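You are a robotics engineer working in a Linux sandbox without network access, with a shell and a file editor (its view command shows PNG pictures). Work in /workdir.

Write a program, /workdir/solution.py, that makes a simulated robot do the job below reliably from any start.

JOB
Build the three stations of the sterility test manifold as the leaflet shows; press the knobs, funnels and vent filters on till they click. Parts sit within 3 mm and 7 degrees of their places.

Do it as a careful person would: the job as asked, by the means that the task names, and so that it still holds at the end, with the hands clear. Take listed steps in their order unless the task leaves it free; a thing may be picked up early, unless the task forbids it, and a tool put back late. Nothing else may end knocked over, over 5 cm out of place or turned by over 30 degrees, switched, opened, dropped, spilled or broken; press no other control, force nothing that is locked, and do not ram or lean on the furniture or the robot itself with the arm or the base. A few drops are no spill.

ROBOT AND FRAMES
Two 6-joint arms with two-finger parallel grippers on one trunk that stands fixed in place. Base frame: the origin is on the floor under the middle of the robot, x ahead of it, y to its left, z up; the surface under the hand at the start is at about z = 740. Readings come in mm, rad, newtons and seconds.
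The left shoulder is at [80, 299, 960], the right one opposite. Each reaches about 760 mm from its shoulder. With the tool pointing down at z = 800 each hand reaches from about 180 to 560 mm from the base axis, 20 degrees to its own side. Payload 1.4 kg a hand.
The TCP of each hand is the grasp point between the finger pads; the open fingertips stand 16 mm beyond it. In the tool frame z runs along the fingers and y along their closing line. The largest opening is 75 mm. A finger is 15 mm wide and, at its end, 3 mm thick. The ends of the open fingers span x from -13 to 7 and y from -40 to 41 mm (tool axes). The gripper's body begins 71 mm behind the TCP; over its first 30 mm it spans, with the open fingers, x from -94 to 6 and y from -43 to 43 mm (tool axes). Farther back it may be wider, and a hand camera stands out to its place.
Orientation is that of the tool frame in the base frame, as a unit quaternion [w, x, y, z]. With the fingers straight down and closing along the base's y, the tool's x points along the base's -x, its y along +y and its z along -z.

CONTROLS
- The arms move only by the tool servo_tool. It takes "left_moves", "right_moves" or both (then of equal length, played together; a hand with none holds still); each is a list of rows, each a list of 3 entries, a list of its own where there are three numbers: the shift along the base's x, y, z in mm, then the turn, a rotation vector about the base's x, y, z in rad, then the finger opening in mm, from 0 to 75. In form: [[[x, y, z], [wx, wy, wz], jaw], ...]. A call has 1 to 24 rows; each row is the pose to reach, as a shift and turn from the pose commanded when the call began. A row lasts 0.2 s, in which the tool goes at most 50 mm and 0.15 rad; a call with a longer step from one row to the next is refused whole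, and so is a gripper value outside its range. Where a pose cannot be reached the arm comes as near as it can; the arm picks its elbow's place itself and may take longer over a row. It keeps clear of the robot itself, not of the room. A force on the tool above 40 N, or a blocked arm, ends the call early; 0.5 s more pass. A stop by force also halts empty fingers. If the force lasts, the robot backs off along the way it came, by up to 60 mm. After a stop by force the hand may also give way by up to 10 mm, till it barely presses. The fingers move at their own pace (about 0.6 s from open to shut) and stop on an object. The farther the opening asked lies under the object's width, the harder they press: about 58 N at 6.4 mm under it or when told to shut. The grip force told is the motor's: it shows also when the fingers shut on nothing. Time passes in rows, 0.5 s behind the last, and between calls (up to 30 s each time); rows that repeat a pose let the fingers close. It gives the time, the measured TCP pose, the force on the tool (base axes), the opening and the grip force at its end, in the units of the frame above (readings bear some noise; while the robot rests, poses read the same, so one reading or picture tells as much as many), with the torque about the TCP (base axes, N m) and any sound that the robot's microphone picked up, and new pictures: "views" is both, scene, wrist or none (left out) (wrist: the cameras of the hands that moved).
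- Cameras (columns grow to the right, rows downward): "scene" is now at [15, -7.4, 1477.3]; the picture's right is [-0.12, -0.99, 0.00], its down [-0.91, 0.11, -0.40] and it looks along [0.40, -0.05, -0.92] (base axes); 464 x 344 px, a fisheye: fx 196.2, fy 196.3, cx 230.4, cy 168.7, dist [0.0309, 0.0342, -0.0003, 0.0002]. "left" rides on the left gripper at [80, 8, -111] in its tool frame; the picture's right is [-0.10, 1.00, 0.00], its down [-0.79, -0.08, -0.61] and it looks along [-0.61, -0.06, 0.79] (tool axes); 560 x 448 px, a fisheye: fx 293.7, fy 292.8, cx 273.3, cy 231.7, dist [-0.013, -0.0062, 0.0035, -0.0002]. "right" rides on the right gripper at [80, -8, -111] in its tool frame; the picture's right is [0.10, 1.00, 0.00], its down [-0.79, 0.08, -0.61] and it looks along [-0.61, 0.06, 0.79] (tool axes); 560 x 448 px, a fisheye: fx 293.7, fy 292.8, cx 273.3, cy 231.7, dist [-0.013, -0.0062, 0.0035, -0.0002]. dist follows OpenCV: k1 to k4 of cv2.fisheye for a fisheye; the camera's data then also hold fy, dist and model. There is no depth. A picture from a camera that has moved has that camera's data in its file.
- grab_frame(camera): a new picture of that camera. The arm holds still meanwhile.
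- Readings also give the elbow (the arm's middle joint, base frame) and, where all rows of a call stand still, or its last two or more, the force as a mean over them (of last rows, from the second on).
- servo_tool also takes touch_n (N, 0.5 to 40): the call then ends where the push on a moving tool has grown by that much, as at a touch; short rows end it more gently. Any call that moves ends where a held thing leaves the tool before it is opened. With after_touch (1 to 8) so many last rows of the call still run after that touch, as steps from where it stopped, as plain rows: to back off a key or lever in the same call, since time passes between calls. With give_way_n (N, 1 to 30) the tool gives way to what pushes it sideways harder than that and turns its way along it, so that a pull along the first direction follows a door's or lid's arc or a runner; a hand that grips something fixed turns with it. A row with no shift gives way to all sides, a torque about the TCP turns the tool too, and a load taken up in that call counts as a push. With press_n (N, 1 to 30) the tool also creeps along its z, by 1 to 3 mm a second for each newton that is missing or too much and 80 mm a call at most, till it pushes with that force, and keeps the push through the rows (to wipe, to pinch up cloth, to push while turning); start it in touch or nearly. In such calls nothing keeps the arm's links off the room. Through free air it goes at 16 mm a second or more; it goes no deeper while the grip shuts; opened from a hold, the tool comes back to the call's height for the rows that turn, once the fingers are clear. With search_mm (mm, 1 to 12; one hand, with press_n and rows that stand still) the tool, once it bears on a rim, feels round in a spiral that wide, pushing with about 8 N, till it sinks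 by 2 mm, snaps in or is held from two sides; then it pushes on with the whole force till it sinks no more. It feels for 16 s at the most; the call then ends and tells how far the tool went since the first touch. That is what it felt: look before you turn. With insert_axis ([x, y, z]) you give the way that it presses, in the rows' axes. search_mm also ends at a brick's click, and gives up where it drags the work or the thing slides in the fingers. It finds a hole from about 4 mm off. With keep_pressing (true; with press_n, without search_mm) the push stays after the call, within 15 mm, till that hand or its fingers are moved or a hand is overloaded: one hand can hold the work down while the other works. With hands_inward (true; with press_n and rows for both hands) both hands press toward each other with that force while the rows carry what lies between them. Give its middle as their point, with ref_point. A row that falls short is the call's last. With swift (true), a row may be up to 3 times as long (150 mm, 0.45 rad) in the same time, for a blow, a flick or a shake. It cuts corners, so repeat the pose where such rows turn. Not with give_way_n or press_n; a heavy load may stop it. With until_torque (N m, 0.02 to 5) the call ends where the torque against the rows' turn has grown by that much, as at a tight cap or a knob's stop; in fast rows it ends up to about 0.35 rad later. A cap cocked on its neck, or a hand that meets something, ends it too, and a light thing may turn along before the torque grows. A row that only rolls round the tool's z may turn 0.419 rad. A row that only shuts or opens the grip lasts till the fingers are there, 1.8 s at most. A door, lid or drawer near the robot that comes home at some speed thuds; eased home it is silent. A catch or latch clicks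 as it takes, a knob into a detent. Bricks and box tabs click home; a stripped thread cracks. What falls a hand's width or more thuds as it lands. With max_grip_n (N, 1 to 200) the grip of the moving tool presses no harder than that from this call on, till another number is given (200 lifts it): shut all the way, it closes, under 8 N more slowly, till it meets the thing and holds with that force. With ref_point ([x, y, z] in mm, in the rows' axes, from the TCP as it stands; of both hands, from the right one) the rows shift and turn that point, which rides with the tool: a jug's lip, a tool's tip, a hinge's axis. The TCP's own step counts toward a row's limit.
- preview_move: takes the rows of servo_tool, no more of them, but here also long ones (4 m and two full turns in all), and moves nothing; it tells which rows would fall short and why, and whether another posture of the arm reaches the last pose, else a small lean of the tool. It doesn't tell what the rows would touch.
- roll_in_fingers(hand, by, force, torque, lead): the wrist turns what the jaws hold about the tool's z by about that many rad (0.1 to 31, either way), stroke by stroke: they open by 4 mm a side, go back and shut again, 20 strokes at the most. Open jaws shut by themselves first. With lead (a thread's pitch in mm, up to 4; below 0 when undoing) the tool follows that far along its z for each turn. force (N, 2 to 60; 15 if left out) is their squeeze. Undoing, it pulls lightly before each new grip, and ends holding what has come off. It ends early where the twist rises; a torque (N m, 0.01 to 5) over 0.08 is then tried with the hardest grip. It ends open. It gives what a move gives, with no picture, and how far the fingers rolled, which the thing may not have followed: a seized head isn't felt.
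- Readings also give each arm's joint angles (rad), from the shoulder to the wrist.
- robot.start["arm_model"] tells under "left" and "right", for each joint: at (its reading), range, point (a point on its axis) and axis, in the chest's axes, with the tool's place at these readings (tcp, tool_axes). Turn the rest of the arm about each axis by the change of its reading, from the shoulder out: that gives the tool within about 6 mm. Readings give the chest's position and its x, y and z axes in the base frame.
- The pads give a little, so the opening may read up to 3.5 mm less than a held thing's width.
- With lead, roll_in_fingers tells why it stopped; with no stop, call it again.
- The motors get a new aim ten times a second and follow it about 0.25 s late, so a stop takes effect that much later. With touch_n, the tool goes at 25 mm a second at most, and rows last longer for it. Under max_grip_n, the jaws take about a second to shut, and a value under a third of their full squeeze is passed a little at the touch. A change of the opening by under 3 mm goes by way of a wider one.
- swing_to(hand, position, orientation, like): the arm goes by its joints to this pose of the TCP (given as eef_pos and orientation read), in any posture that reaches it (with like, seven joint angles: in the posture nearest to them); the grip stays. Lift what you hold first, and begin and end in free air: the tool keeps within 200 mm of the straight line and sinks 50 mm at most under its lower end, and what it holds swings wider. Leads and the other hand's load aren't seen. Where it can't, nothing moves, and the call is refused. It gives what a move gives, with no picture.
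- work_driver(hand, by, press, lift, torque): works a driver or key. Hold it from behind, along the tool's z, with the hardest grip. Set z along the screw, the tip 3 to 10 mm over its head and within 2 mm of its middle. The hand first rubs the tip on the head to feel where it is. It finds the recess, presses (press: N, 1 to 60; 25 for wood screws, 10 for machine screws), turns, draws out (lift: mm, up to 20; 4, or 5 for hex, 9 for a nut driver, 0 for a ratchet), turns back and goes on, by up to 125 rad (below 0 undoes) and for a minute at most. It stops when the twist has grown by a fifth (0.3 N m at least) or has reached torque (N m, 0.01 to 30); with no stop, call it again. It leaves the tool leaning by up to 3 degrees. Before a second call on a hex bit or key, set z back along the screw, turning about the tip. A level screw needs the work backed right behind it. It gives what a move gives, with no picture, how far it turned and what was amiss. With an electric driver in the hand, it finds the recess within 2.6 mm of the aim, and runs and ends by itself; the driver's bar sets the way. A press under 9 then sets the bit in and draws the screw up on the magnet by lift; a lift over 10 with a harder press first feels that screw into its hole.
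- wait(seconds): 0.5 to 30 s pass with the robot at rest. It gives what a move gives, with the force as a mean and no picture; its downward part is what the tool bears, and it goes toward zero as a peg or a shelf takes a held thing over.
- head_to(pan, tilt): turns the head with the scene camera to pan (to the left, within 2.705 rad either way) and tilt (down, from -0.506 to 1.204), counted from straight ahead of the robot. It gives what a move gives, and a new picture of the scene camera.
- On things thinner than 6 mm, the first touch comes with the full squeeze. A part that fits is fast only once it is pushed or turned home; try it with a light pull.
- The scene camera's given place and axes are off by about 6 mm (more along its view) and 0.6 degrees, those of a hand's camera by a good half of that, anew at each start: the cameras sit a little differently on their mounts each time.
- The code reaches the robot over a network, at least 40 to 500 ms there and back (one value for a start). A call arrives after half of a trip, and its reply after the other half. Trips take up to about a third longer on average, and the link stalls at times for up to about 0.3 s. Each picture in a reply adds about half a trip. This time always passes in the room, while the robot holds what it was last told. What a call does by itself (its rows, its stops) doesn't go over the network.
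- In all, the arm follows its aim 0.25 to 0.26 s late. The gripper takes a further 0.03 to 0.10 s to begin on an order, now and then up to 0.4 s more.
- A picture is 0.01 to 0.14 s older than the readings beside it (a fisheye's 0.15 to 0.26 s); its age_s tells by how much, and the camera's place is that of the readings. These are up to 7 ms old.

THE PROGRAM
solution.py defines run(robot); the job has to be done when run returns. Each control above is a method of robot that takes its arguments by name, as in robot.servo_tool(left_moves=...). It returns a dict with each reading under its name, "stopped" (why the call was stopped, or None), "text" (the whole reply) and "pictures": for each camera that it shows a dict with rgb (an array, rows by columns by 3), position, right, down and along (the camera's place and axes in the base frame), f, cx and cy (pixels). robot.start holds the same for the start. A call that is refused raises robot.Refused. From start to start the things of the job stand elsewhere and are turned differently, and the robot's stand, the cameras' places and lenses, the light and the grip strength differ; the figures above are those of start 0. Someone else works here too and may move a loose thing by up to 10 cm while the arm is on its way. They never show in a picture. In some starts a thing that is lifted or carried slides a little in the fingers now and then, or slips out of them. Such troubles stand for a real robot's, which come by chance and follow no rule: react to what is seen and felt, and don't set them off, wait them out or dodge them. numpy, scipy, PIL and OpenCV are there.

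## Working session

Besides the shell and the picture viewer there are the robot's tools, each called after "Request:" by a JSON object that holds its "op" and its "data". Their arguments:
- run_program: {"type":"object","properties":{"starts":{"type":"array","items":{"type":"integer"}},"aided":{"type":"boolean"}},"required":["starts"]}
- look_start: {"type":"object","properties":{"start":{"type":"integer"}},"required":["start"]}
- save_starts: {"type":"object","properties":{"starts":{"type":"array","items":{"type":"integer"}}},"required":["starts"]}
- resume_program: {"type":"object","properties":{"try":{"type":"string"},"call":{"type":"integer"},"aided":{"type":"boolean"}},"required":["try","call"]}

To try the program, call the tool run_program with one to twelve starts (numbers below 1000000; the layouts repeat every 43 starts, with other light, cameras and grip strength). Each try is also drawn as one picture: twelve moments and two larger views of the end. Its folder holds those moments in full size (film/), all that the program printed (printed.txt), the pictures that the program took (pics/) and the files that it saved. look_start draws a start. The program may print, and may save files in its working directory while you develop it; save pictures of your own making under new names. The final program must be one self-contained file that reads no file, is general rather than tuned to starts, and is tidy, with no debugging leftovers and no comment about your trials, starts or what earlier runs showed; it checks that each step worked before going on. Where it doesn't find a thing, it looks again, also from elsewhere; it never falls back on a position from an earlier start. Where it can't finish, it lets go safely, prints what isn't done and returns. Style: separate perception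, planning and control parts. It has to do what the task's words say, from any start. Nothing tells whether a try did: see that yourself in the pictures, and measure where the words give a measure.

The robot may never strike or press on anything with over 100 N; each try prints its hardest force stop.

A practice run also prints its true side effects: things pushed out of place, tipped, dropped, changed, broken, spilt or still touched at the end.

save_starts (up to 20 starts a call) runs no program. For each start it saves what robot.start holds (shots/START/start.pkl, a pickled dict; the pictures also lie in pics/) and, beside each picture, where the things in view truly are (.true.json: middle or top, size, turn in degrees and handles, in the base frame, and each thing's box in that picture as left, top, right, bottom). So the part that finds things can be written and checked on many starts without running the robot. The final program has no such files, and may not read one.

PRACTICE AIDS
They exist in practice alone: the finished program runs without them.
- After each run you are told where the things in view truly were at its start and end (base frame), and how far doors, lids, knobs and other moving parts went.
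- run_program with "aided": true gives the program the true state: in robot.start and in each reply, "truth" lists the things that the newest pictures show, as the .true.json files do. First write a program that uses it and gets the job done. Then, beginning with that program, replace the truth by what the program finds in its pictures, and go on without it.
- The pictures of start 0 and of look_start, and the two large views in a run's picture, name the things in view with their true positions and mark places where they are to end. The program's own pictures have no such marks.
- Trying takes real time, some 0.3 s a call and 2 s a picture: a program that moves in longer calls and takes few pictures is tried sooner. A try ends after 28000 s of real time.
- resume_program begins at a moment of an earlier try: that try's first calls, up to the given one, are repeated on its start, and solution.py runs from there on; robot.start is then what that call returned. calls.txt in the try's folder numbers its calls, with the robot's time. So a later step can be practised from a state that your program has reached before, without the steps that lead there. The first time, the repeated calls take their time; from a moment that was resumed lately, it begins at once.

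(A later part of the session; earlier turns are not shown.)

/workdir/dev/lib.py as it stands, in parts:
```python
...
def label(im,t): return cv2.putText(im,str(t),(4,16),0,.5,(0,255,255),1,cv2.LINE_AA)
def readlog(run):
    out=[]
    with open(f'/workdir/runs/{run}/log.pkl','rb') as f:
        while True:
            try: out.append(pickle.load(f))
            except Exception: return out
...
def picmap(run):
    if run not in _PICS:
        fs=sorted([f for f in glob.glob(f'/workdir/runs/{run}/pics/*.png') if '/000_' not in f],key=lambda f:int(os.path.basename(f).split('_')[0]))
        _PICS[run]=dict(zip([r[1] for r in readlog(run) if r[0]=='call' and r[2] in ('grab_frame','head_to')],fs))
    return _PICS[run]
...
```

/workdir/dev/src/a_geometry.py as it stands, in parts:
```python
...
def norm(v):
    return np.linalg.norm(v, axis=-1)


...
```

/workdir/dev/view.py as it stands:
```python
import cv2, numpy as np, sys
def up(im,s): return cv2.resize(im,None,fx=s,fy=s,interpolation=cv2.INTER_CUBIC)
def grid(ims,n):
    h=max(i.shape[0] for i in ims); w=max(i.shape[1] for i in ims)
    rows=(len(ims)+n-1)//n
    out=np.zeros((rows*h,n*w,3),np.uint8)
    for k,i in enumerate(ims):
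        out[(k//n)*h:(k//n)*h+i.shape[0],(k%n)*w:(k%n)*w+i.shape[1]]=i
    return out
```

Request:
{"op": "run_program", "data": {"starts": [1,4,6,8,12,15,16,17,18,20,23,27], "aided": true}}

```text
start 1: the program ran to its end; ended at 69 s after 30 calls; force stops 0; side effects: none; picture: runs/010_start1/film.png
truly, at the start (base frame, mm): filter manifold middle [507.0, -50.0, 766.0], turned 90.0 degrees; filter base middle [593.0, 359.0, 758.0], turned -171.0 degrees; membrane disc middle [290.0, 228.0, 747.0], turned 148.0 degrees; funnel lid middle [322.0, -178.0, 752.0], turned 78.0 degrees; filter base middle [449.0, 125.0, 764.0], turned -175.0 degrees; membrane disc middle [512.0, 409.0, 747.0], turned -164.0 degrees; funnel lid middle [296.0, -61.0, 752.0], turned -84.0 degrees; filter base middle [384.0, 400.0, 757.0], turned 65.0 degrees; membrane disc middle [416.0, 261.0, 753.0], turned 88.0 degrees; funnel lid middle [291.0, -386.0, 752.0], turned 174.0 degrees; valve knob middle [280.0, 103.0, 755.0], turned -39.0 degrees; filter funnel middle [635.0, -443.0, 774.0], turned 123.0 degrees; vent filter middle [304.0, -300.0, 752.0], turned -21.0 degrees; valve knob middle [335.0, 29.0, 755.0], turned 111.0 degrees; filter funnel middle [494.0, -344.0, 780.0], turned 28.0 degrees; vent filter middle [450.0, -265.0, 758.0], turned 35.0 degrees
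truly, at the end (base frame, mm): filter manifold middle [507.0, -50.0, 766.0], turned 90.0 degrees; filter base middle [593.0, 359.0, 758.0], turned -171.0 degrees; membrane disc middle [290.0, 228.0, 747.0], turned 148.0 degrees; funnel lid middle [322.0, -178.0, 752.0], turned 78.0 degrees; filter base middle [449.0, 125.0, 764.0], turned -175.0 degrees; membrane disc middle [512.0, 409.0, 747.0], turned -164.0 degrees; funnel lid middle [296.0, -61.0, 752.0], turned -84.0 degrees; filter base middle [384.0, 400.0, 757.0], turned 65.0 degrees; membrane disc middle [416.0, 261.0, 753.0], turned 88.0 degrees; funnel lid middle [291.0, -386.0, 752.0], turned 174.0 degrees; filter funnel middle [635.0, -443.0, 774.0], turned 123.0 degrees; vent filter middle [304.0, -300.0, 752.0], turned -21.0 degrees; filter funnel middle [494.0, -344.0, 780.0], turned 28.0 degrees; vent filter middle [450.0, -265.0, 758.0], turned 35.0 degrees; valve knob middle [700.0, 205.0, 755.0], turned 141.0 degrees; filter funnel middle [335.0, -514.0, 774.0], turned 170.0 degrees

start 4: the program ran to its end; ended at 62 s after 30 calls; force stops 0; side effects: none; picture: runs/010_start4/film.png
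truly, at the start (base frame, mm): filter manifold middle [401.0, -41.0, 766.0], turned -94.0 degrees; filter base middle [503.0, 449.0, 758.0], turned -80.0 degrees; membrane disc middle [335.0, 199.0, 753.0], turned -92.0 degrees; funnel lid middle [369.0, -526.0, 752.0], turned -152.0 degrees; filter base middle [515.0, 274.0, 764.0], turned -73.0 degrees; membrane disc middle [430.0, 399.0, 747.0], turned -160.0 degrees; funnel lid middle [275.0, -111.0, 752.0], turned -168.0 degrees; filter base middle [256.0, 141.0, 758.0], turned -88.0 degrees; membrane disc middle [241.0, 265.0, 747.0], turned 162.0 degrees; funnel lid middle [530.0, -311.0, 758.0], turned -90.0 degrees; valve knob middle [620.0, 204.0, 752.0], turned 86.0 degrees; filter funnel middle [244.0, -230.0, 774.0], turned 64.0 degrees; vent filter middle [388.0, -282.0, 758.0], turned -114.0 degrees; valve knob middle [286.0, 9.0, 755.0], turned -11.0 degrees; filter funnel middle [263.0, -317.0, 777.0], turned 163.0 degrees; vent filter middle [387.0, -200.0, 751.0], turned 100.0 degrees
truly, at the end (base frame, mm): filter manifold middle [401.0, -41.0, 766.0], turned -94.0 degrees; filter base middle [503.0, 449.0, 758.0], turned -80.0 degrees; membrane disc middle [335.0, 199.0, 753.0], turned -92.0 degrees; funnel lid middle [369.0, -526.0, 752.0], turned -152.0 degrees; filter base middle [515.0, 274.0, 764.0], turned -73.0 degrees; membrane disc middle [430.0, 399.0, 747.0], turned -160.0 degrees; funnel lid middle [275.0, -111.0, 752.0], turned -168.0 degrees; filter base middle [256.0, 141.0, 758.0], turned -88.0 degrees; membrane disc middle [241.0, 265.0, 747.0], turned 162.0 degrees; funnel lid middle [530.0, -311.0, 758.0], turned -90.0 degrees; valve knob middle [620.0, 204.0, 752.0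], turned 86.0 degrees; filter funnel middle [244.0, -230.0, 774.0], turned 64.0 degrees; vent filter middle [388.0, -282.0, 758.0], turned -114.0 degrees; filter funnel middle [263.0, -317.0, 777.0], turned 163.0 degrees; vent filter middle [387.0, -200.0, 751.0], turned 100.0 degrees; valve knob middle [559.0, 61.0, 755.0], turned 98.0 degrees

start 6: the program ran to its end; ended at 65 s after 30 calls; force stops 0; side effects: none; picture: runs/010_start6/film.png
truly, at the start (base frame, mm): filter manifold middle [417.0, -56.0, 766.0], turned -82.0 degrees; filter base middle [509.0, 354.0, 758.0], turned 117.0 degrees; membrane disc middle [261.0, 363.0, 750.0], turned 96.0 degrees; funnel lid middle [317.0, -251.0, 759.0], turned 122.0 degrees; filter base middle [464.0, 259.0, 765.0], turned -77.0 degrees; membrane disc middle [492.0, 122.0, 751.0], turned 114.0 degrees; funnel lid middle [408.0, -374.0, 758.0], turned 1.0 degrees; filter base middle [382.0, 379.0, 757.0], turned 164.0 degrees; membrane disc middle [285.0, -24.0, 747.0], turned 19.0 degrees; funnel lid middle [417.0, -509.0, 752.0], turned 132.0 degrees; valve knob middle [558.0, 247.0, 755.0], turned -125.0 degrees; filter funnel middle [196.0, -290.0, 774.0], turned -138.0 degrees; vent filter middle [201.0, -394.0, 752.0], turned -97.0 degrees; valve knob middle [196.0, 150.0, 755.0], turned 169.0 degrees; filter funnel middle [209.0, -470.0, 774.0], turned -15.0 degrees; vent filter middle [267.0, -166.0, 752.0], turned -177.0 degrees
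truly, at the end (base frame, mm): filter manifold middle [417.0, -56.0, 766.0], turned -82.0 degrees; filter base middle [509.0, 354.0, 758.0], turned 117.0 degrees; membrane disc middle [261.0, 363.0, 750.0], turned 96.0 degrees; funnel lid middle [317.0, -251.0, 759.0], turned 122.0 degrees; filter base middle [464.0, 259.0, 765.0], turned -77.0 degrees; membrane disc middle [492.0, 122.0, 751.0], turned 114.0 degrees; funnel lid middle [408.0, -374.0, 758.0], turned 1.0 degrees; filter base middle [382.0, 379.0, 757.0], turned 164.0 degrees; membrane disc middle [285.0, -24.0, 747.0], turned 19.0 degrees; funnel lid middle [417.0, -509.0, 752.0], turned 132.0 degrees; valve knob middle [558.0, 247.0, 755.0], turned -125.0 degrees; filter funnel middle [196.0, -290.0, 774.0], turned -138.0 degrees; vent filter middle [201.0, -394.0, 752.0], turned -97.0 degrees; filter funnel middle [209.0, -470.0, 774.0], turned -15.0 degrees; vent filter middle [267.0, -166.0, 752.0], turned -177.0 degrees; filter funnel middle [272.0, -383.0, 780.0], turned -160.0 degrees

start 8: the program ran to its end; ended at 71 s after 30 calls; force stops 0; side effects: none; picture: runs/010_start8/film.png
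truly, at the start (base frame, mm): filter manifold middle [305.0, 10.0, 766.0], turned 18.0 degrees; filter base middle [494.0, 407.0, 758.0], turned 172.0 degrees; membrane disc middle [252.0, 268.0, 753.0], turned 26.0 degrees; funnel lid middle [309.0, -259.0, 759.0], turned -150.0 degrees; filter base middle [414.0, 282.0, 765.0], turned -55.0 degrees; membrane disc middle [307.0, 465.0, 747.0], turned 43.0 degrees; funnel lid middle [196.0, -218.0, 752.0], turned -97.0 degrees; filter base middle [497.0, 7.0, 758.0], turned 174.0 degrees; membrane disc middle [331.0, 285.0, 753.0], turned 21.0 degrees; funnel lid middle [405.0, -312.0, 758.0], turned 60.0 degrees; valve knob middle [392.0, 142.0, 755.0], turned -60.0 degrees; filter funnel middle [474.0, -200.0, 780.0], turned -63.0 degrees; vent filter middle [446.0, -418.0, 751.0], turned -5.0 degrees; valve knob middle [501.0, 114.0, 755.0], turned -43.0 degrees; filter funnel middle [203.0, -307.0, 774.0], turned -56.0 degrees; valve knob middle [509.0, 304.0, 755.0], turned -88.0 degrees
truly, at the end (base frame, mm): filter manifold middle [305.0, 10.0, 766.0], turned 18.0 degrees; filter base middle [494.0, 407.0, 758.0], turned 172.0 degrees; membrane disc middle [252.0, 268.0, 753.0], turned 26.0 degrees; funnel lid middle [309.0, -259.0, 759.0], turned -150.0 degrees; filter base middle [414.0, 282.0, 765.0], turned -55.0 degrees; membrane disc middle [307.0, 465.0, 747.0], turned 43.0 degrees; funnel lid middle [196.0, -218.0, 752.0], turned -97.0 degrees; filter base middle [497.0, 7.0, 758.0], turned 174.0 degrees; membrane disc middle [331.0, 285.0, 753.0], turned 21.0 degrees; funnel lid middle [405.0, -312.0, 758.0], turned 60.0 degrees; valve knob middle [392.0, 142.0, 755.0], turned -60.0 degrees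; filter funnel middle [474.0, -200.0, 780.0], turned -63.0 degrees; vent filter middle [446.0, -418.0, 751.0], turned -5.0 degrees; valve knob middle [501.0, 114.0, 755.0], turned -43.0 degrees; filter funnel middle [203.0, -307.0, 774.0], turned -56.0 degrees; vent filter middle [522.0, -284.0, 752.0], turned 87.0 degrees

start 12: the program ran to its end; ended at 62 s after 30 calls; force stops 0; side effects: none; picture: runs/010_start12/film.png
truly, at the start (base frame, mm): filter manifold middle [480.0, 0.0, 766.0], turned -90.0 degrees; filter base middle [425.0, 483.0, 758.0], turned 5.0 degrees; membrane disc middle [347.0, 393.0, 753.0], turned 47.0 degrees; funnel lid middle [604.0, -329.0, 756.0], turned 179.0 degrees; filter base middle [454.0, 181.0, 764.0], turned 71.0 degrees; membrane disc middle [613.0, 356.0, 747.0], turned -58.0 degrees; funnel lid middle [336.0, -275.0, 758.0], turned -131.0 degrees; filter base middle [583.0, 218.0, 764.0], turned 115.0 degrees; membrane disc middle [674.0, 435.0, 747.0], turned 8.0 degrees; funnel lid middle [505.0, -488.0, 752.0], turned 110.0 degrees; valve knob middle [276.0, 199.0, 755.0], turned 81.0 degrees; filter funnel middle [590.0, -43.0, 774.0], turned 83.0 degrees; vent filter middle [314.0, 88.0, 752.0], turned 81.0 degrees; valve knob middle [439.0, 269.0, 761.0], turned 169.0 degrees; filter funnel middle [630.0, -470.0, 774.0], turned 28.0 degrees; vent filter middle [335.0, -44.0, 752.0], turned -72.0 degrees
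truly, at the end (base frame, mm): filter manifold middle [480.0, 0.0, 766.0], turned -90.0 degrees; filter base middle [425.0, 483.0, 758.0], turned 5.0 degrees; membrane disc middle [347.0, 393.0, 753.0], turned 47.0 degrees; funnel lid middle [604.0, -329.0, 756.0], turned 179.0 degrees; filter base middle [454.0, 181.0, 764.0], turned 71.0 degrees; membrane disc middle [613.0, 356.0, 747.0], turned -58.0 degrees; funnel lid middle [336.0, -275.0, 758.0], turned -131.0 degrees; filter base middle [583.0, 218.0, 764.0], turned 115.0 degrees; membrane disc middle [674.0, 435.0, 747.0], turned 8.0 degrees; funnel lid middle [505.0, -488.0, 752.0], turned 110.0 degrees; filter funnel middle [590.0, -43.0, 774.0], turned 83.0 degrees; valve knob middle [439.0, 269.0, 761.0], turned 169.0 degrees; filter funnel middle [630.0, -470.0, 774.0], turned 28.0 degrees; valve knob middle [300.0, 252.0, 755.0], turned 109.0 degrees; filter funnel middle [294.0, -363.0, 774.0], turned 99.0 degrees; vent filter middle [417.0, -481.0, 752.0], turned -83.0 degrees

start 15: the program ran to its end; ended at 69 s after 30 calls; force stops 0; side effects: none; picture: runs/010_start15/film.png
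truly, at the start (base frame, mm): filter manifold middle [260.0, -41.0, 766.0], turned -101.0 degrees; filter base middle [328.0, 181.0, 764.0], turned -110.0 degrees; membrane disc middle [342.0, 275.0, 753.0], turned 31.0 degrees; funnel lid middle [446.0, -523.0, 752.0], turned -30.0 degrees; filter base middle [498.0, 239.0, 758.0], turned -96.0 degrees; membrane disc middle [488.0, 14.0, 747.0], turned -53.0 degrees; funnel lid middle [189.0, -381.0, 752.0], turned 101.0 degrees; filter base middle [217.0, 135.0, 757.0], turned 22.0 degrees; membrane disc middle [450.0, -67.0, 747.0], turned -23.0 degrees; funnel lid middle [360.0, -415.0, 758.0], turned -90.0 degrees; valve knob middle [405.0, 89.0, 755.0], turned -34.0 degrees; filter funnel middle [294.0, -542.0, 774.0], turned 27.0 degrees; vent filter middle [392.0, 5.0, 752.0], turned -165.0 degrees; valve knob middle [192.0, 303.0, 755.0], turned -73.0 degrees; filter funnel middle [452.0, -263.0, 780.0], turned 76.0 degrees; vent filter middle [190.0, -254.0, 752.0], turned 31.0 degrees
truly, at the end (base frame, mm): filter manifold middle [260.0, -41.0, 766.0], turned -101.0 degrees; filter base middle [328.0, 181.0, 764.0], turned -110.0 degrees; membrane disc middle [342.0, 275.0, 753.0], turned 31.0 degrees; funnel lid middle [446.0, -523.0, 752.0], turned -30.0 degrees; filter base middle [498.0, 239.0, 758.0], turned -96.0 degrees; membrane disc middle [488.0, 14.0, 747.0], turned -53.0 degrees; funnel lid middle [189.0, -381.0, 752.0], turned 101.0 degrees; filter base middle [217.0, 135.0, 757.0], turned 22.0 degrees; membrane disc middle [450.0, -67.0, 747.0], turned -23.0 degrees; funnel lid middle [360.0, -415.0, 758.0], turned -90.0 degrees; valve knob middle [405.0, 89.0, 755.0], turned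 -34.0 degrees; filter funnel middle [294.0, -542.0, 774.0], turned 27.0 degrees; vent filter middle [392.0, 5.0, 752.0], turned -165.0 degrees; filter funnel middle [452.0, -263.0, 780.0], turned 76.0 degrees; valve knob middle [507.0, 157.0, 755.0], turned 90.0 degrees; filter funnel middle [464.0, -418.0, 780.0], turned 4.0 degrees

start 16: the program ran to its end; ended at 64 s after 30 calls; force stops 0; side effects: none; picture: runs/010_start16/film.png
truly, at the start (base frame, mm): filter manifold middle [406.0, -50.0, 766.0], turned -13.0 degrees; filter base middle [357.0, 357.0, 764.0], turned -162.0 degrees; membrane disc middle [478.0, 456.0, 747.0], turned 150.0 degrees; funnel lid middle [324.0, -407.0, 756.0], turned -49.0 degrees; filter base middle [363.0, 251.0, 764.0], turned -163.0 degrees; membrane disc middle [358.0, 441.0, 747.0], turned -62.0 degrees; funnel lid middle [420.0, -502.0, 752.0], turned 36.0 degrees; filter base middle [613.0, 229.0, 757.0], turned -18.0 degrees; membrane disc middle [650.0, 390.0, 747.0], turned -81.0 degrees; funnel lid middle [319.0, -288.0, 756.0], turned -63.0 degrees; valve knob middle [375.0, 78.0, 752.0], turned -180.0 degrees; filter funnel middle [545.0, -195.0, 780.0], turned -90.0 degrees; vent filter middle [395.0, -341.0, 758.0], turned 11.0 degrees; valve knob middle [283.0, 183.0, 755.0], turned 7.0 degrees; filter funnel middle [631.0, -348.0, 774.0], turned -36.0 degrees; vent filter middle [369.0, -203.0, 757.0], turned 8.0 degrees
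truly, at the end (base frame, mm): filter manifold middle [406.0, -50.0, 766.0], turned -13.0 degrees; filter base middle [357.0, 357.0, 764.0], turned -162.0 degrees; membrane disc middle [478.0, 456.0, 747.0], turned 150.0 degrees; funnel lid middle [324.0, -407.0, 756.0], turned -49.0 degrees; filter base middle [363.0, 251.0, 764.0], turned -163.0 degrees; membrane disc middle [358.0, 441.0, 747.0], turned -62.0 degrees; funnel lid middle [420.0, -502.0, 752.0], turned 36.0 degrees; filter base middle [613.0, 229.0, 757.0], turned -18.0 degrees; membrane disc middle [650.0, 390.0, 747.0], turned -81.0 degrees; funnel lid middle [319.0, -288.0, 756.0], turned -63.0 degrees; valve knob middle [375.0, 78.0, 752.0], turned -180.0 degrees; filter funnel middle [545.0, -195.0, 780.0], turned -90.0 degrees; vent filter middle [395.0, -341.0, 758.0], turned 11.0 degrees; valve knob middle [283.0, 183.0, 755.0], turned 7.0 degrees; filter funnel middle [631.0, -348.0, 774.0], turned -36.0 degrees; vent filter middle [369.0, -203.0, 757.0], turned 8.0 degrees

start 17: the program ran to its end; ended at 77 s after 30 calls; force stops 0; side effects: none; picture: runs/010_start17/film.png
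truly, at the start (base frame, mm): filter manifold middle [547.0, 57.0, 766.0], turned -90.0 degrees; filter base middle [411.0, 529.0, 758.0], turned 75.0 degrees; membrane disc middle [488.0, 378.0, 753.0], turned 163.0 degrees; funnel lid middle [475.0, -325.0, 758.0], turned -44.0 degrees; filter base middle [772.0, 439.0, 758.0], turned -1.0 degrees; membrane disc middle [746.0, 302.0, 747.0], turned -174.0 degrees; funnel lid middle [412.0, -414.0, 752.0], turned 73.0 degrees; filter base middle [422.0, 128.0, 758.0], turned 17.0 degrees; membrane disc middle [338.0, 114.0, 747.0], turned -141.0 degrees; funnel lid middle [590.0, -440.0, 752.0], turned -176.0 degrees; valve knob middle [397.0, 370.0, 761.0], turned -12.0 degrees; filter funnel middle [346.0, -148.0, 774.0], turned 102.0 degrees; vent filter middle [671.0, -203.0, 752.0], turned 139.0 degrees; valve knob middle [456.0, 312.0, 761.0], turned -128.0 degrees; filter funnel middle [449.0, -199.0, 780.0], turned 146.0 degrees; vent filter middle [345.0, -38.0, 752.0], turned 21.0 degrees
truly, at the end (base frame, mm): filter manifold middle [547.0, 57.0, 766.0], turned -90.0 degrees; filter base middle [411.0, 529.0, 758.0], turned 75.0 degrees; membrane disc middle [488.0, 378.0, 753.0], turned 163.0 degrees; funnel lid middle [475.0, -325.0, 758.0], turned -44.0 degrees; filter base middle [772.0, 439.0, 758.0], turned -1.0 degrees; membrane disc middle [746.0, 302.0, 747.0], turned -174.0 degrees; funnel lid middle [412.0, -414.0, 752.0], turned 73.0 degrees; filter base middle [422.0, 128.0, 758.0], turned 17.0 degrees; membrane disc middle [338.0, 114.0, 747.0], turned -141.0 degrees; funnel lid middle [590.0, -440.0, 752.0], turned -176.0 degrees; valve knob middle [397.0, 370.0, 761.0], turned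 -12.0 degrees; filter funnel middle [346.0, -148.0, 774.0], turned 102.0 degrees; vent filter middle [671.0, -203.0, 752.0], turned 139.0 degrees; valve knob middle [456.0, 312.0, 761.0], turned -128.0 degrees; filter funnel middle [449.0, -199.0, 780.0], turned 146.0 degrees; valve knob middle [348.0, 327.0, 755.0], turned -169.0 degrees

start 18: the program ran to its end; ended at 64 s after 30 calls; force stops 0; side effects: none; picture: runs/010_start18/film.png
truly, at the start (base frame, mm): filter manifold middle [493.0, -56.0, 766.0], turned -94.0 degrees; filter base middle [570.0, 388.0, 757.0], turned 104.0 degrees; membrane disc middle [404.0, 282.0, 753.0], turned -96.0 degrees; funnel lid middle [460.0, -245.0, 758.0], turned -90.0 degrees; filter base middle [295.0, 199.0, 758.0], turned -19.0 degrees; membrane disc middle [537.0, 115.0, 753.0], turned -149.0 degrees; funnel lid middle [460.0, -330.0, 758.0], turned -90.0 degrees; filter base middle [367.0, 419.0, 758.0], turned -147.0 degrees; membrane disc middle [313.0, -121.0, 747.0], turned -59.0 degrees; funnel lid middle [422.0, -540.0, 752.0], turned 9.0 degrees; valve knob middle [328.0, 286.0, 755.0], turned -89.0 degrees; filter funnel middle [561.0, -295.0, 780.0], turned 157.0 degrees; vent filter middle [354.0, -352.0, 758.0], turned 73.0 degrees; valve knob middle [599.0, 87.0, 755.0], turned -95.0 degrees; filter funnel middle [304.0, -242.0, 774.0], turned 57.0 degrees; vent filter middle [636.0, -358.0, 752.0], turned 4.0 degrees
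truly, at the end (base frame, mm): filter manifold middle [493.0, -56.0, 766.0], turned -94.0 degrees; filter base middle [570.0, 388.0, 757.0], turned 104.0 degrees; membrane disc middle [404.0, 282.0, 753.0], turned -96.0 degrees; funnel lid middle [460.0, -245.0, 758.0], turned -90.0 degrees; filter base middle [295.0, 199.0, 758.0], turned -19.0 degrees; membrane disc middle [537.0, 115.0, 753.0], turned -149.0 degrees; funnel lid middle [460.0, -330.0, 758.0], turned -90.0 degrees; filter base middle [367.0, 419.0, 758.0], turned -147.0 degrees; membrane disc middle [313.0, -121.0, 747.0], turned -59.0 degrees; funnel lid middle [422.0, -540.0, 752.0], turned 9.0 degrees; valve knob middle [328.0, 286.0, 755.0], turned -89.0 degrees; filter funnel middle [561.0, -295.0, 780.0], turned 157.0 degrees; vent filter middle [354.0, -352.0, 758.0], turned 73.0 degrees; valve knob middle [599.0, 87.0, 755.0], turned -95.0 degrees; filter funnel middle [304.0, -242.0, 774.0], turned 57.0 degrees; vent filter middle [636.0, -358.0, 752.0], turned 4.0 degrees

start 20: the program ran to its end; ended at 74 s after 30 calls; force stops 0; side effects: none; picture: runs/010_start20/film.png
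truly, at the start (base frame, mm): filter manifold middle [479.0, -96.0, 766.0], turned -85.0 degrees; filter base middle [605.0, 194.0, 758.0], turned 59.0 degrees; membrane disc middle [628.0, 337.0, 747.0], turned -110.0 degrees; funnel lid middle [634.0, -365.0, 752.0], turned -153.0 degrees; filter base middle [313.0, 361.0, 758.0], turned 35.0 degrees; membrane disc middle [370.0, 246.0, 753.0], turned 64.0 degrees; funnel lid middle [422.0, -291.0, 758.0], turned 65.0 degrees; filter base middle [488.0, 204.0, 765.0], turned 129.0 degrees; membrane disc middle [247.0, 125.0, 747.0], turned -178.0 degrees; funnel lid middle [502.0, -452.0, 758.0], turned -8.0 degrees; valve knob middle [313.0, 69.0, 761.0], turned -63.0 degrees; filter funnel middle [243.0, -338.0, 774.0], turned 93.0 degrees; vent filter middle [258.0, -516.0, 752.0], turned 104.0 degrees; valve knob middle [281.0, -46.0, 755.0], turned -20.0 degrees; filter funnel middle [274.0, -143.0, 774.0], turned 126.0 degrees; vent filter middle [275.0, -458.0, 751.0], turned -80.0 degrees
truly, at the end (base frame, mm): filter manifold middle [479.0, -96.0, 766.0], turned -85.0 degrees; filter base middle [605.0, 194.0, 758.0], turned 59.0 degrees; membrane disc middle [628.0, 337.0, 747.0], turned -110.0 degrees; funnel lid middle [634.0, -365.0, 752.0], turned -153.0 degrees; filter base middle [313.0, 361.0, 758.0], turned 35.0 degrees; membrane disc middle [370.0, 246.0, 753.0], turned 64.0 degrees; funnel lid middle [422.0, -291.0, 758.0], turned 65.0 degrees; filter base middle [488.0, 204.0, 765.0], turned 129.0 degrees; membrane disc middle [247.0, 125.0, 747.0], turned -178.0 degrees; funnel lid middle [502.0, -452.0, 758.0], turned -8.0 degrees; filter funnel middle [243.0, -338.0, 774.0],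 turned 93.0 degrees; filter funnel middle [274.0, -143.0, 774.0], turned 126.0 degrees; vent filter middle [275.0, -458.0, 751.0], turned -80.0 degrees; valve knob middle [318.0, 221.0, 761.0], turned -86.0 degrees; filter funnel middle [596.0, -487.0, 774.0], turned -147.0 degrees; vent filter middle [525.0, -350.0, 758.0], turned 38.0 degrees

start 23: the program ran to its end; ended at 61 s after 30 calls; force stops 0; side effects: none; picture: runs/010_start23/film.png
truly, at the start (base frame, mm): filter manifold middle [355.0, 115.0, 766.0], turned 160.0 degrees; filter base middle [479.0, 282.0, 765.0], turned -170.0 degrees; membrane disc middle [554.0, 386.0, 747.0], turned -165.0 degrees; funnel lid middle [402.0, -154.0, 758.0], turned 29.0 degrees; filter base middle [372.0, 302.0, 764.0], turned 144.0 degrees; membrane disc middle [350.0, 445.0, 753.0], turned -137.0 degrees; funnel lid middle [478.0, -62.0, 758.0], turned 66.0 degrees; filter base middle [209.0, 338.0, 758.0], turned -103.0 degrees; membrane disc middle [345.0, 555.0, 747.0], turned 151.0 degrees; funnel lid middle [287.0, -228.0, 758.0], turned 149.0 degrees; valve knob middle [190.0, 404.0, 755.0], turned -178.0 degrees; filter funnel middle [196.0, -283.0, 774.0], turned -157.0 degrees; vent filter middle [320.0, -400.0, 752.0], turned 43.0 degrees; valve knob middle [411.0, 425.0, 761.0], turned -117.0 degrees; filter funnel middle [502.0, -195.0, 778.0], turned 173.0 degrees; vent filter middle [459.0, -358.0, 752.0], turned 79.0 degrees
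truly, at the end (base frame, mm): filter manifold middle [355.0, 115.0, 766.0], turned 160.0 degrees; filter base middle [479.0, 282.0, 765.0], turned -170.0 degrees; membrane disc middle [554.0, 386.0, 747.0], turned -165.0 degrees; funnel lid middle [402.0, -154.0, 758.0], turned 29.0 degrees; filter base middle [372.0, 302.0, 764.0], turned 144.0 degrees; membrane disc middle [350.0, 445.0, 753.0], turned -137.0 degrees; funnel lid middle [478.0, -62.0, 758.0], turned 66.0 degrees; filter base middle [209.0, 338.0, 758.0], turned -103.0 degrees; membrane disc middle [345.0, 555.0, 747.0], turned 151.0 degrees; funnel lid middle [287.0, -228.0, 758.0], turned 149.0 degrees; filter funnel middle [196.0, -283.0, 774.0], turned -157.0 degrees; vent filter middle [320.0, -400.0, 752.0], turned 43.0 degrees; valve knob middle [411.0, 425.0, 761.0], turned -117.0 degrees; filter funnel middle [502.0, -195.0, 778.0], turned 173.0 degrees; vent filter middle [459.0, -358.0, 752.0], turned 79.0 degrees; valve knob middle [478.0, 388.0, 761.0], turned 103.0 degrees

start 27: the program ran to its end; ended at 66 s after 30 calls; force stops 0; side effects: none; picture: runs/010_start27/film.png
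truly, at the start (base frame, mm): filter manifold middle [477.0, 54.0, 766.0], turned 66.0 degrees; filter base middle [568.0, 435.0, 765.0], turned -81.0 degrees; membrane disc middle [320.0, 151.0, 747.0], turned 35.0 degrees; funnel lid middle [501.0, -149.0, 758.0], turned 166.0 degrees; filter base middle [694.0, 363.0, 758.0], turned -126.0 degrees; membrane disc middle [473.0, 238.0, 753.0], turned -29.0 degrees; funnel lid middle [313.0, -19.0, 752.0], turned -156.0 degrees; filter base middle [558.0, 349.0, 765.0], turned 84.0 degrees; membrane disc middle [322.0, 340.0, 751.0], turned -178.0 degrees; funnel lid middle [505.0, -398.0, 752.0], turned -100.0 degrees; valve knob middle [356.0, 288.0, 761.0], turned -150.0 degrees; filter funnel middle [635.0, -346.0, 774.0], turned -3.0 degrees; vent filter middle [305.0, -311.0, 752.0], turned -62.0 degrees; valve knob middle [352.0, 492.0, 755.0], turned 22.0 degrees; filter funnel middle [641.0, -258.0, 774.0], turned 144.0 degrees; vent filter middle [365.0, -180.0, 758.0], turned 28.0 degrees
truly, at the end (base frame, mm): filter manifold middle [477.0, 54.0, 766.0], turned 66.0 degrees; filter base middle [568.0, 435.0, 765.0], turned -81.0 degrees; membrane disc middle [320.0, 151.0, 747.0], turned 35.0 degrees; funnel lid middle [501.0, -149.0, 758.0], turned 166.0 degrees; filter base middle [694.0, 363.0, 758.0], turned -126.0 degrees; membrane disc middle [473.0, 238.0, 753.0], turned -29.0 degrees; funnel lid middle [313.0, -19.0, 752.0], turned -156.0 degrees; filter base middle [558.0, 349.0, 765.0], turned 84.0 degrees; membrane disc middle [322.0, 340.0, 751.0], turned -178.0 degrees; funnel lid middle [505.0, -398.0, 752.0], turned -100.0 degrees; valve knob middle [356.0, 288.0, 761.0], turned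 -150.0 degrees; filter funnel middle [635.0, -346.0, 774.0], turned -3.0 degrees; vent filter middle [305.0, -311.0, 752.0], turned -62.0 degrees; valve knob middle [352.0, 492.0, 755.0], turned 22.0 degrees; filter funnel middle [641.0, -258.0, 774.0], turned 144.0 degrees; vent filter middle [365.0, -180.0, 758.0], turned 28.0 degrees
```

```bash
cd /workdir/dev; cat >> lib.py <<'E'
SV=[1,4,6,8,12,15,16,17,18,20,23,27]
def all_truth(run):
    T=[]
    for r in readlog(run):
        if r[0]=='call':
            for t in r[4].get('truth',[]): T=[o for o in T if o['name']!=t['name'] or norm(np.subtract(o['centre'],t['centre']))>15]+[t]
    return T
E
cat > g3.py <<'E'
from lib import *
for s in SV:
    run=f'010_start{s}';T=all_truth(run);L=[r for r in readlog(run) if r[0]=='call']
    print(s,len(T),[(t['name'][:9],t['centre'][:2],t['tilt']) for t in T if t['tilt']>2],round(L[-1][5]),time.strftime('%M:%S',time.gmtime(os.path.getmtime(f'../runs/{run}/log.pkl'))))
run='010_start16';P=picmap(run)
cv2.imwrite('../v/a.png',cv2.resize(grid([label(cv2.imread(f)[::-1,::-1].copy(),n) for n,f in list(P.items())[1:]],4),None,fx=.85,fy=.85,interpolation=cv2.INTER_AREA))
cv2.imwrite('../v/b.png',grid([label(up(cv2.imread(list(picmap(f'010_start{s}').values())[0])[30:260,80:390],1.5),s) for s in SV],4))
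E
python3 g3.py
```

```text
1 18 [('filter ba', [384.0, 400.0], 45)] 112 17:56
4 17 [('valve kno', [620.0, 204.0], 90), ('filter fu', [263.0, -317.0], 8), ('vent filt', [387.0, -200.0], 36)] 100 19:36
6 18 [('membrane ', [261.0, 363.0], 11), ('membrane ', [492.0, 122.0], 15), ('filter ba', [382.0, 379.0], 45)] 117 18:51
8 17 [('vent filt', [446.0, -418.0], 36)] 120 18:05
12 19 [('valve kno', [276.0, 199.0], 180), ('funnel li', [604.0, -329.0], 9)] 98 19:31
15 17 [('filter ba', [217.0, 135.0], 45)] 118 18:03
16 16 [('funnel li', [324.0, -407.0], 9), ('filter ba', [613.0, 229.0], 45), ('funnel li', [319.0, -288.0], 10), ('valve kno', [375.0, 78.0], 90), ('vent filt', [369.0, -203.0], 36)] 99 19:36
17 17 [] 124 18:07
18 17 [('filter ba', [570.0, 388.0], 45)] 118 18:52
20 18 [('filter ba', [488.0, 204.0], 3), ('vent filt', [275.0, -458.0], 36)] 106 19:41
23 18 [('filter fu', [502.0, -195.0], 9)] 112 18:44
27 17 [('filter ba', [558.0, 349.0], 4), ('membrane ', [322.0, 340.0], 12)] 118 18:53
```

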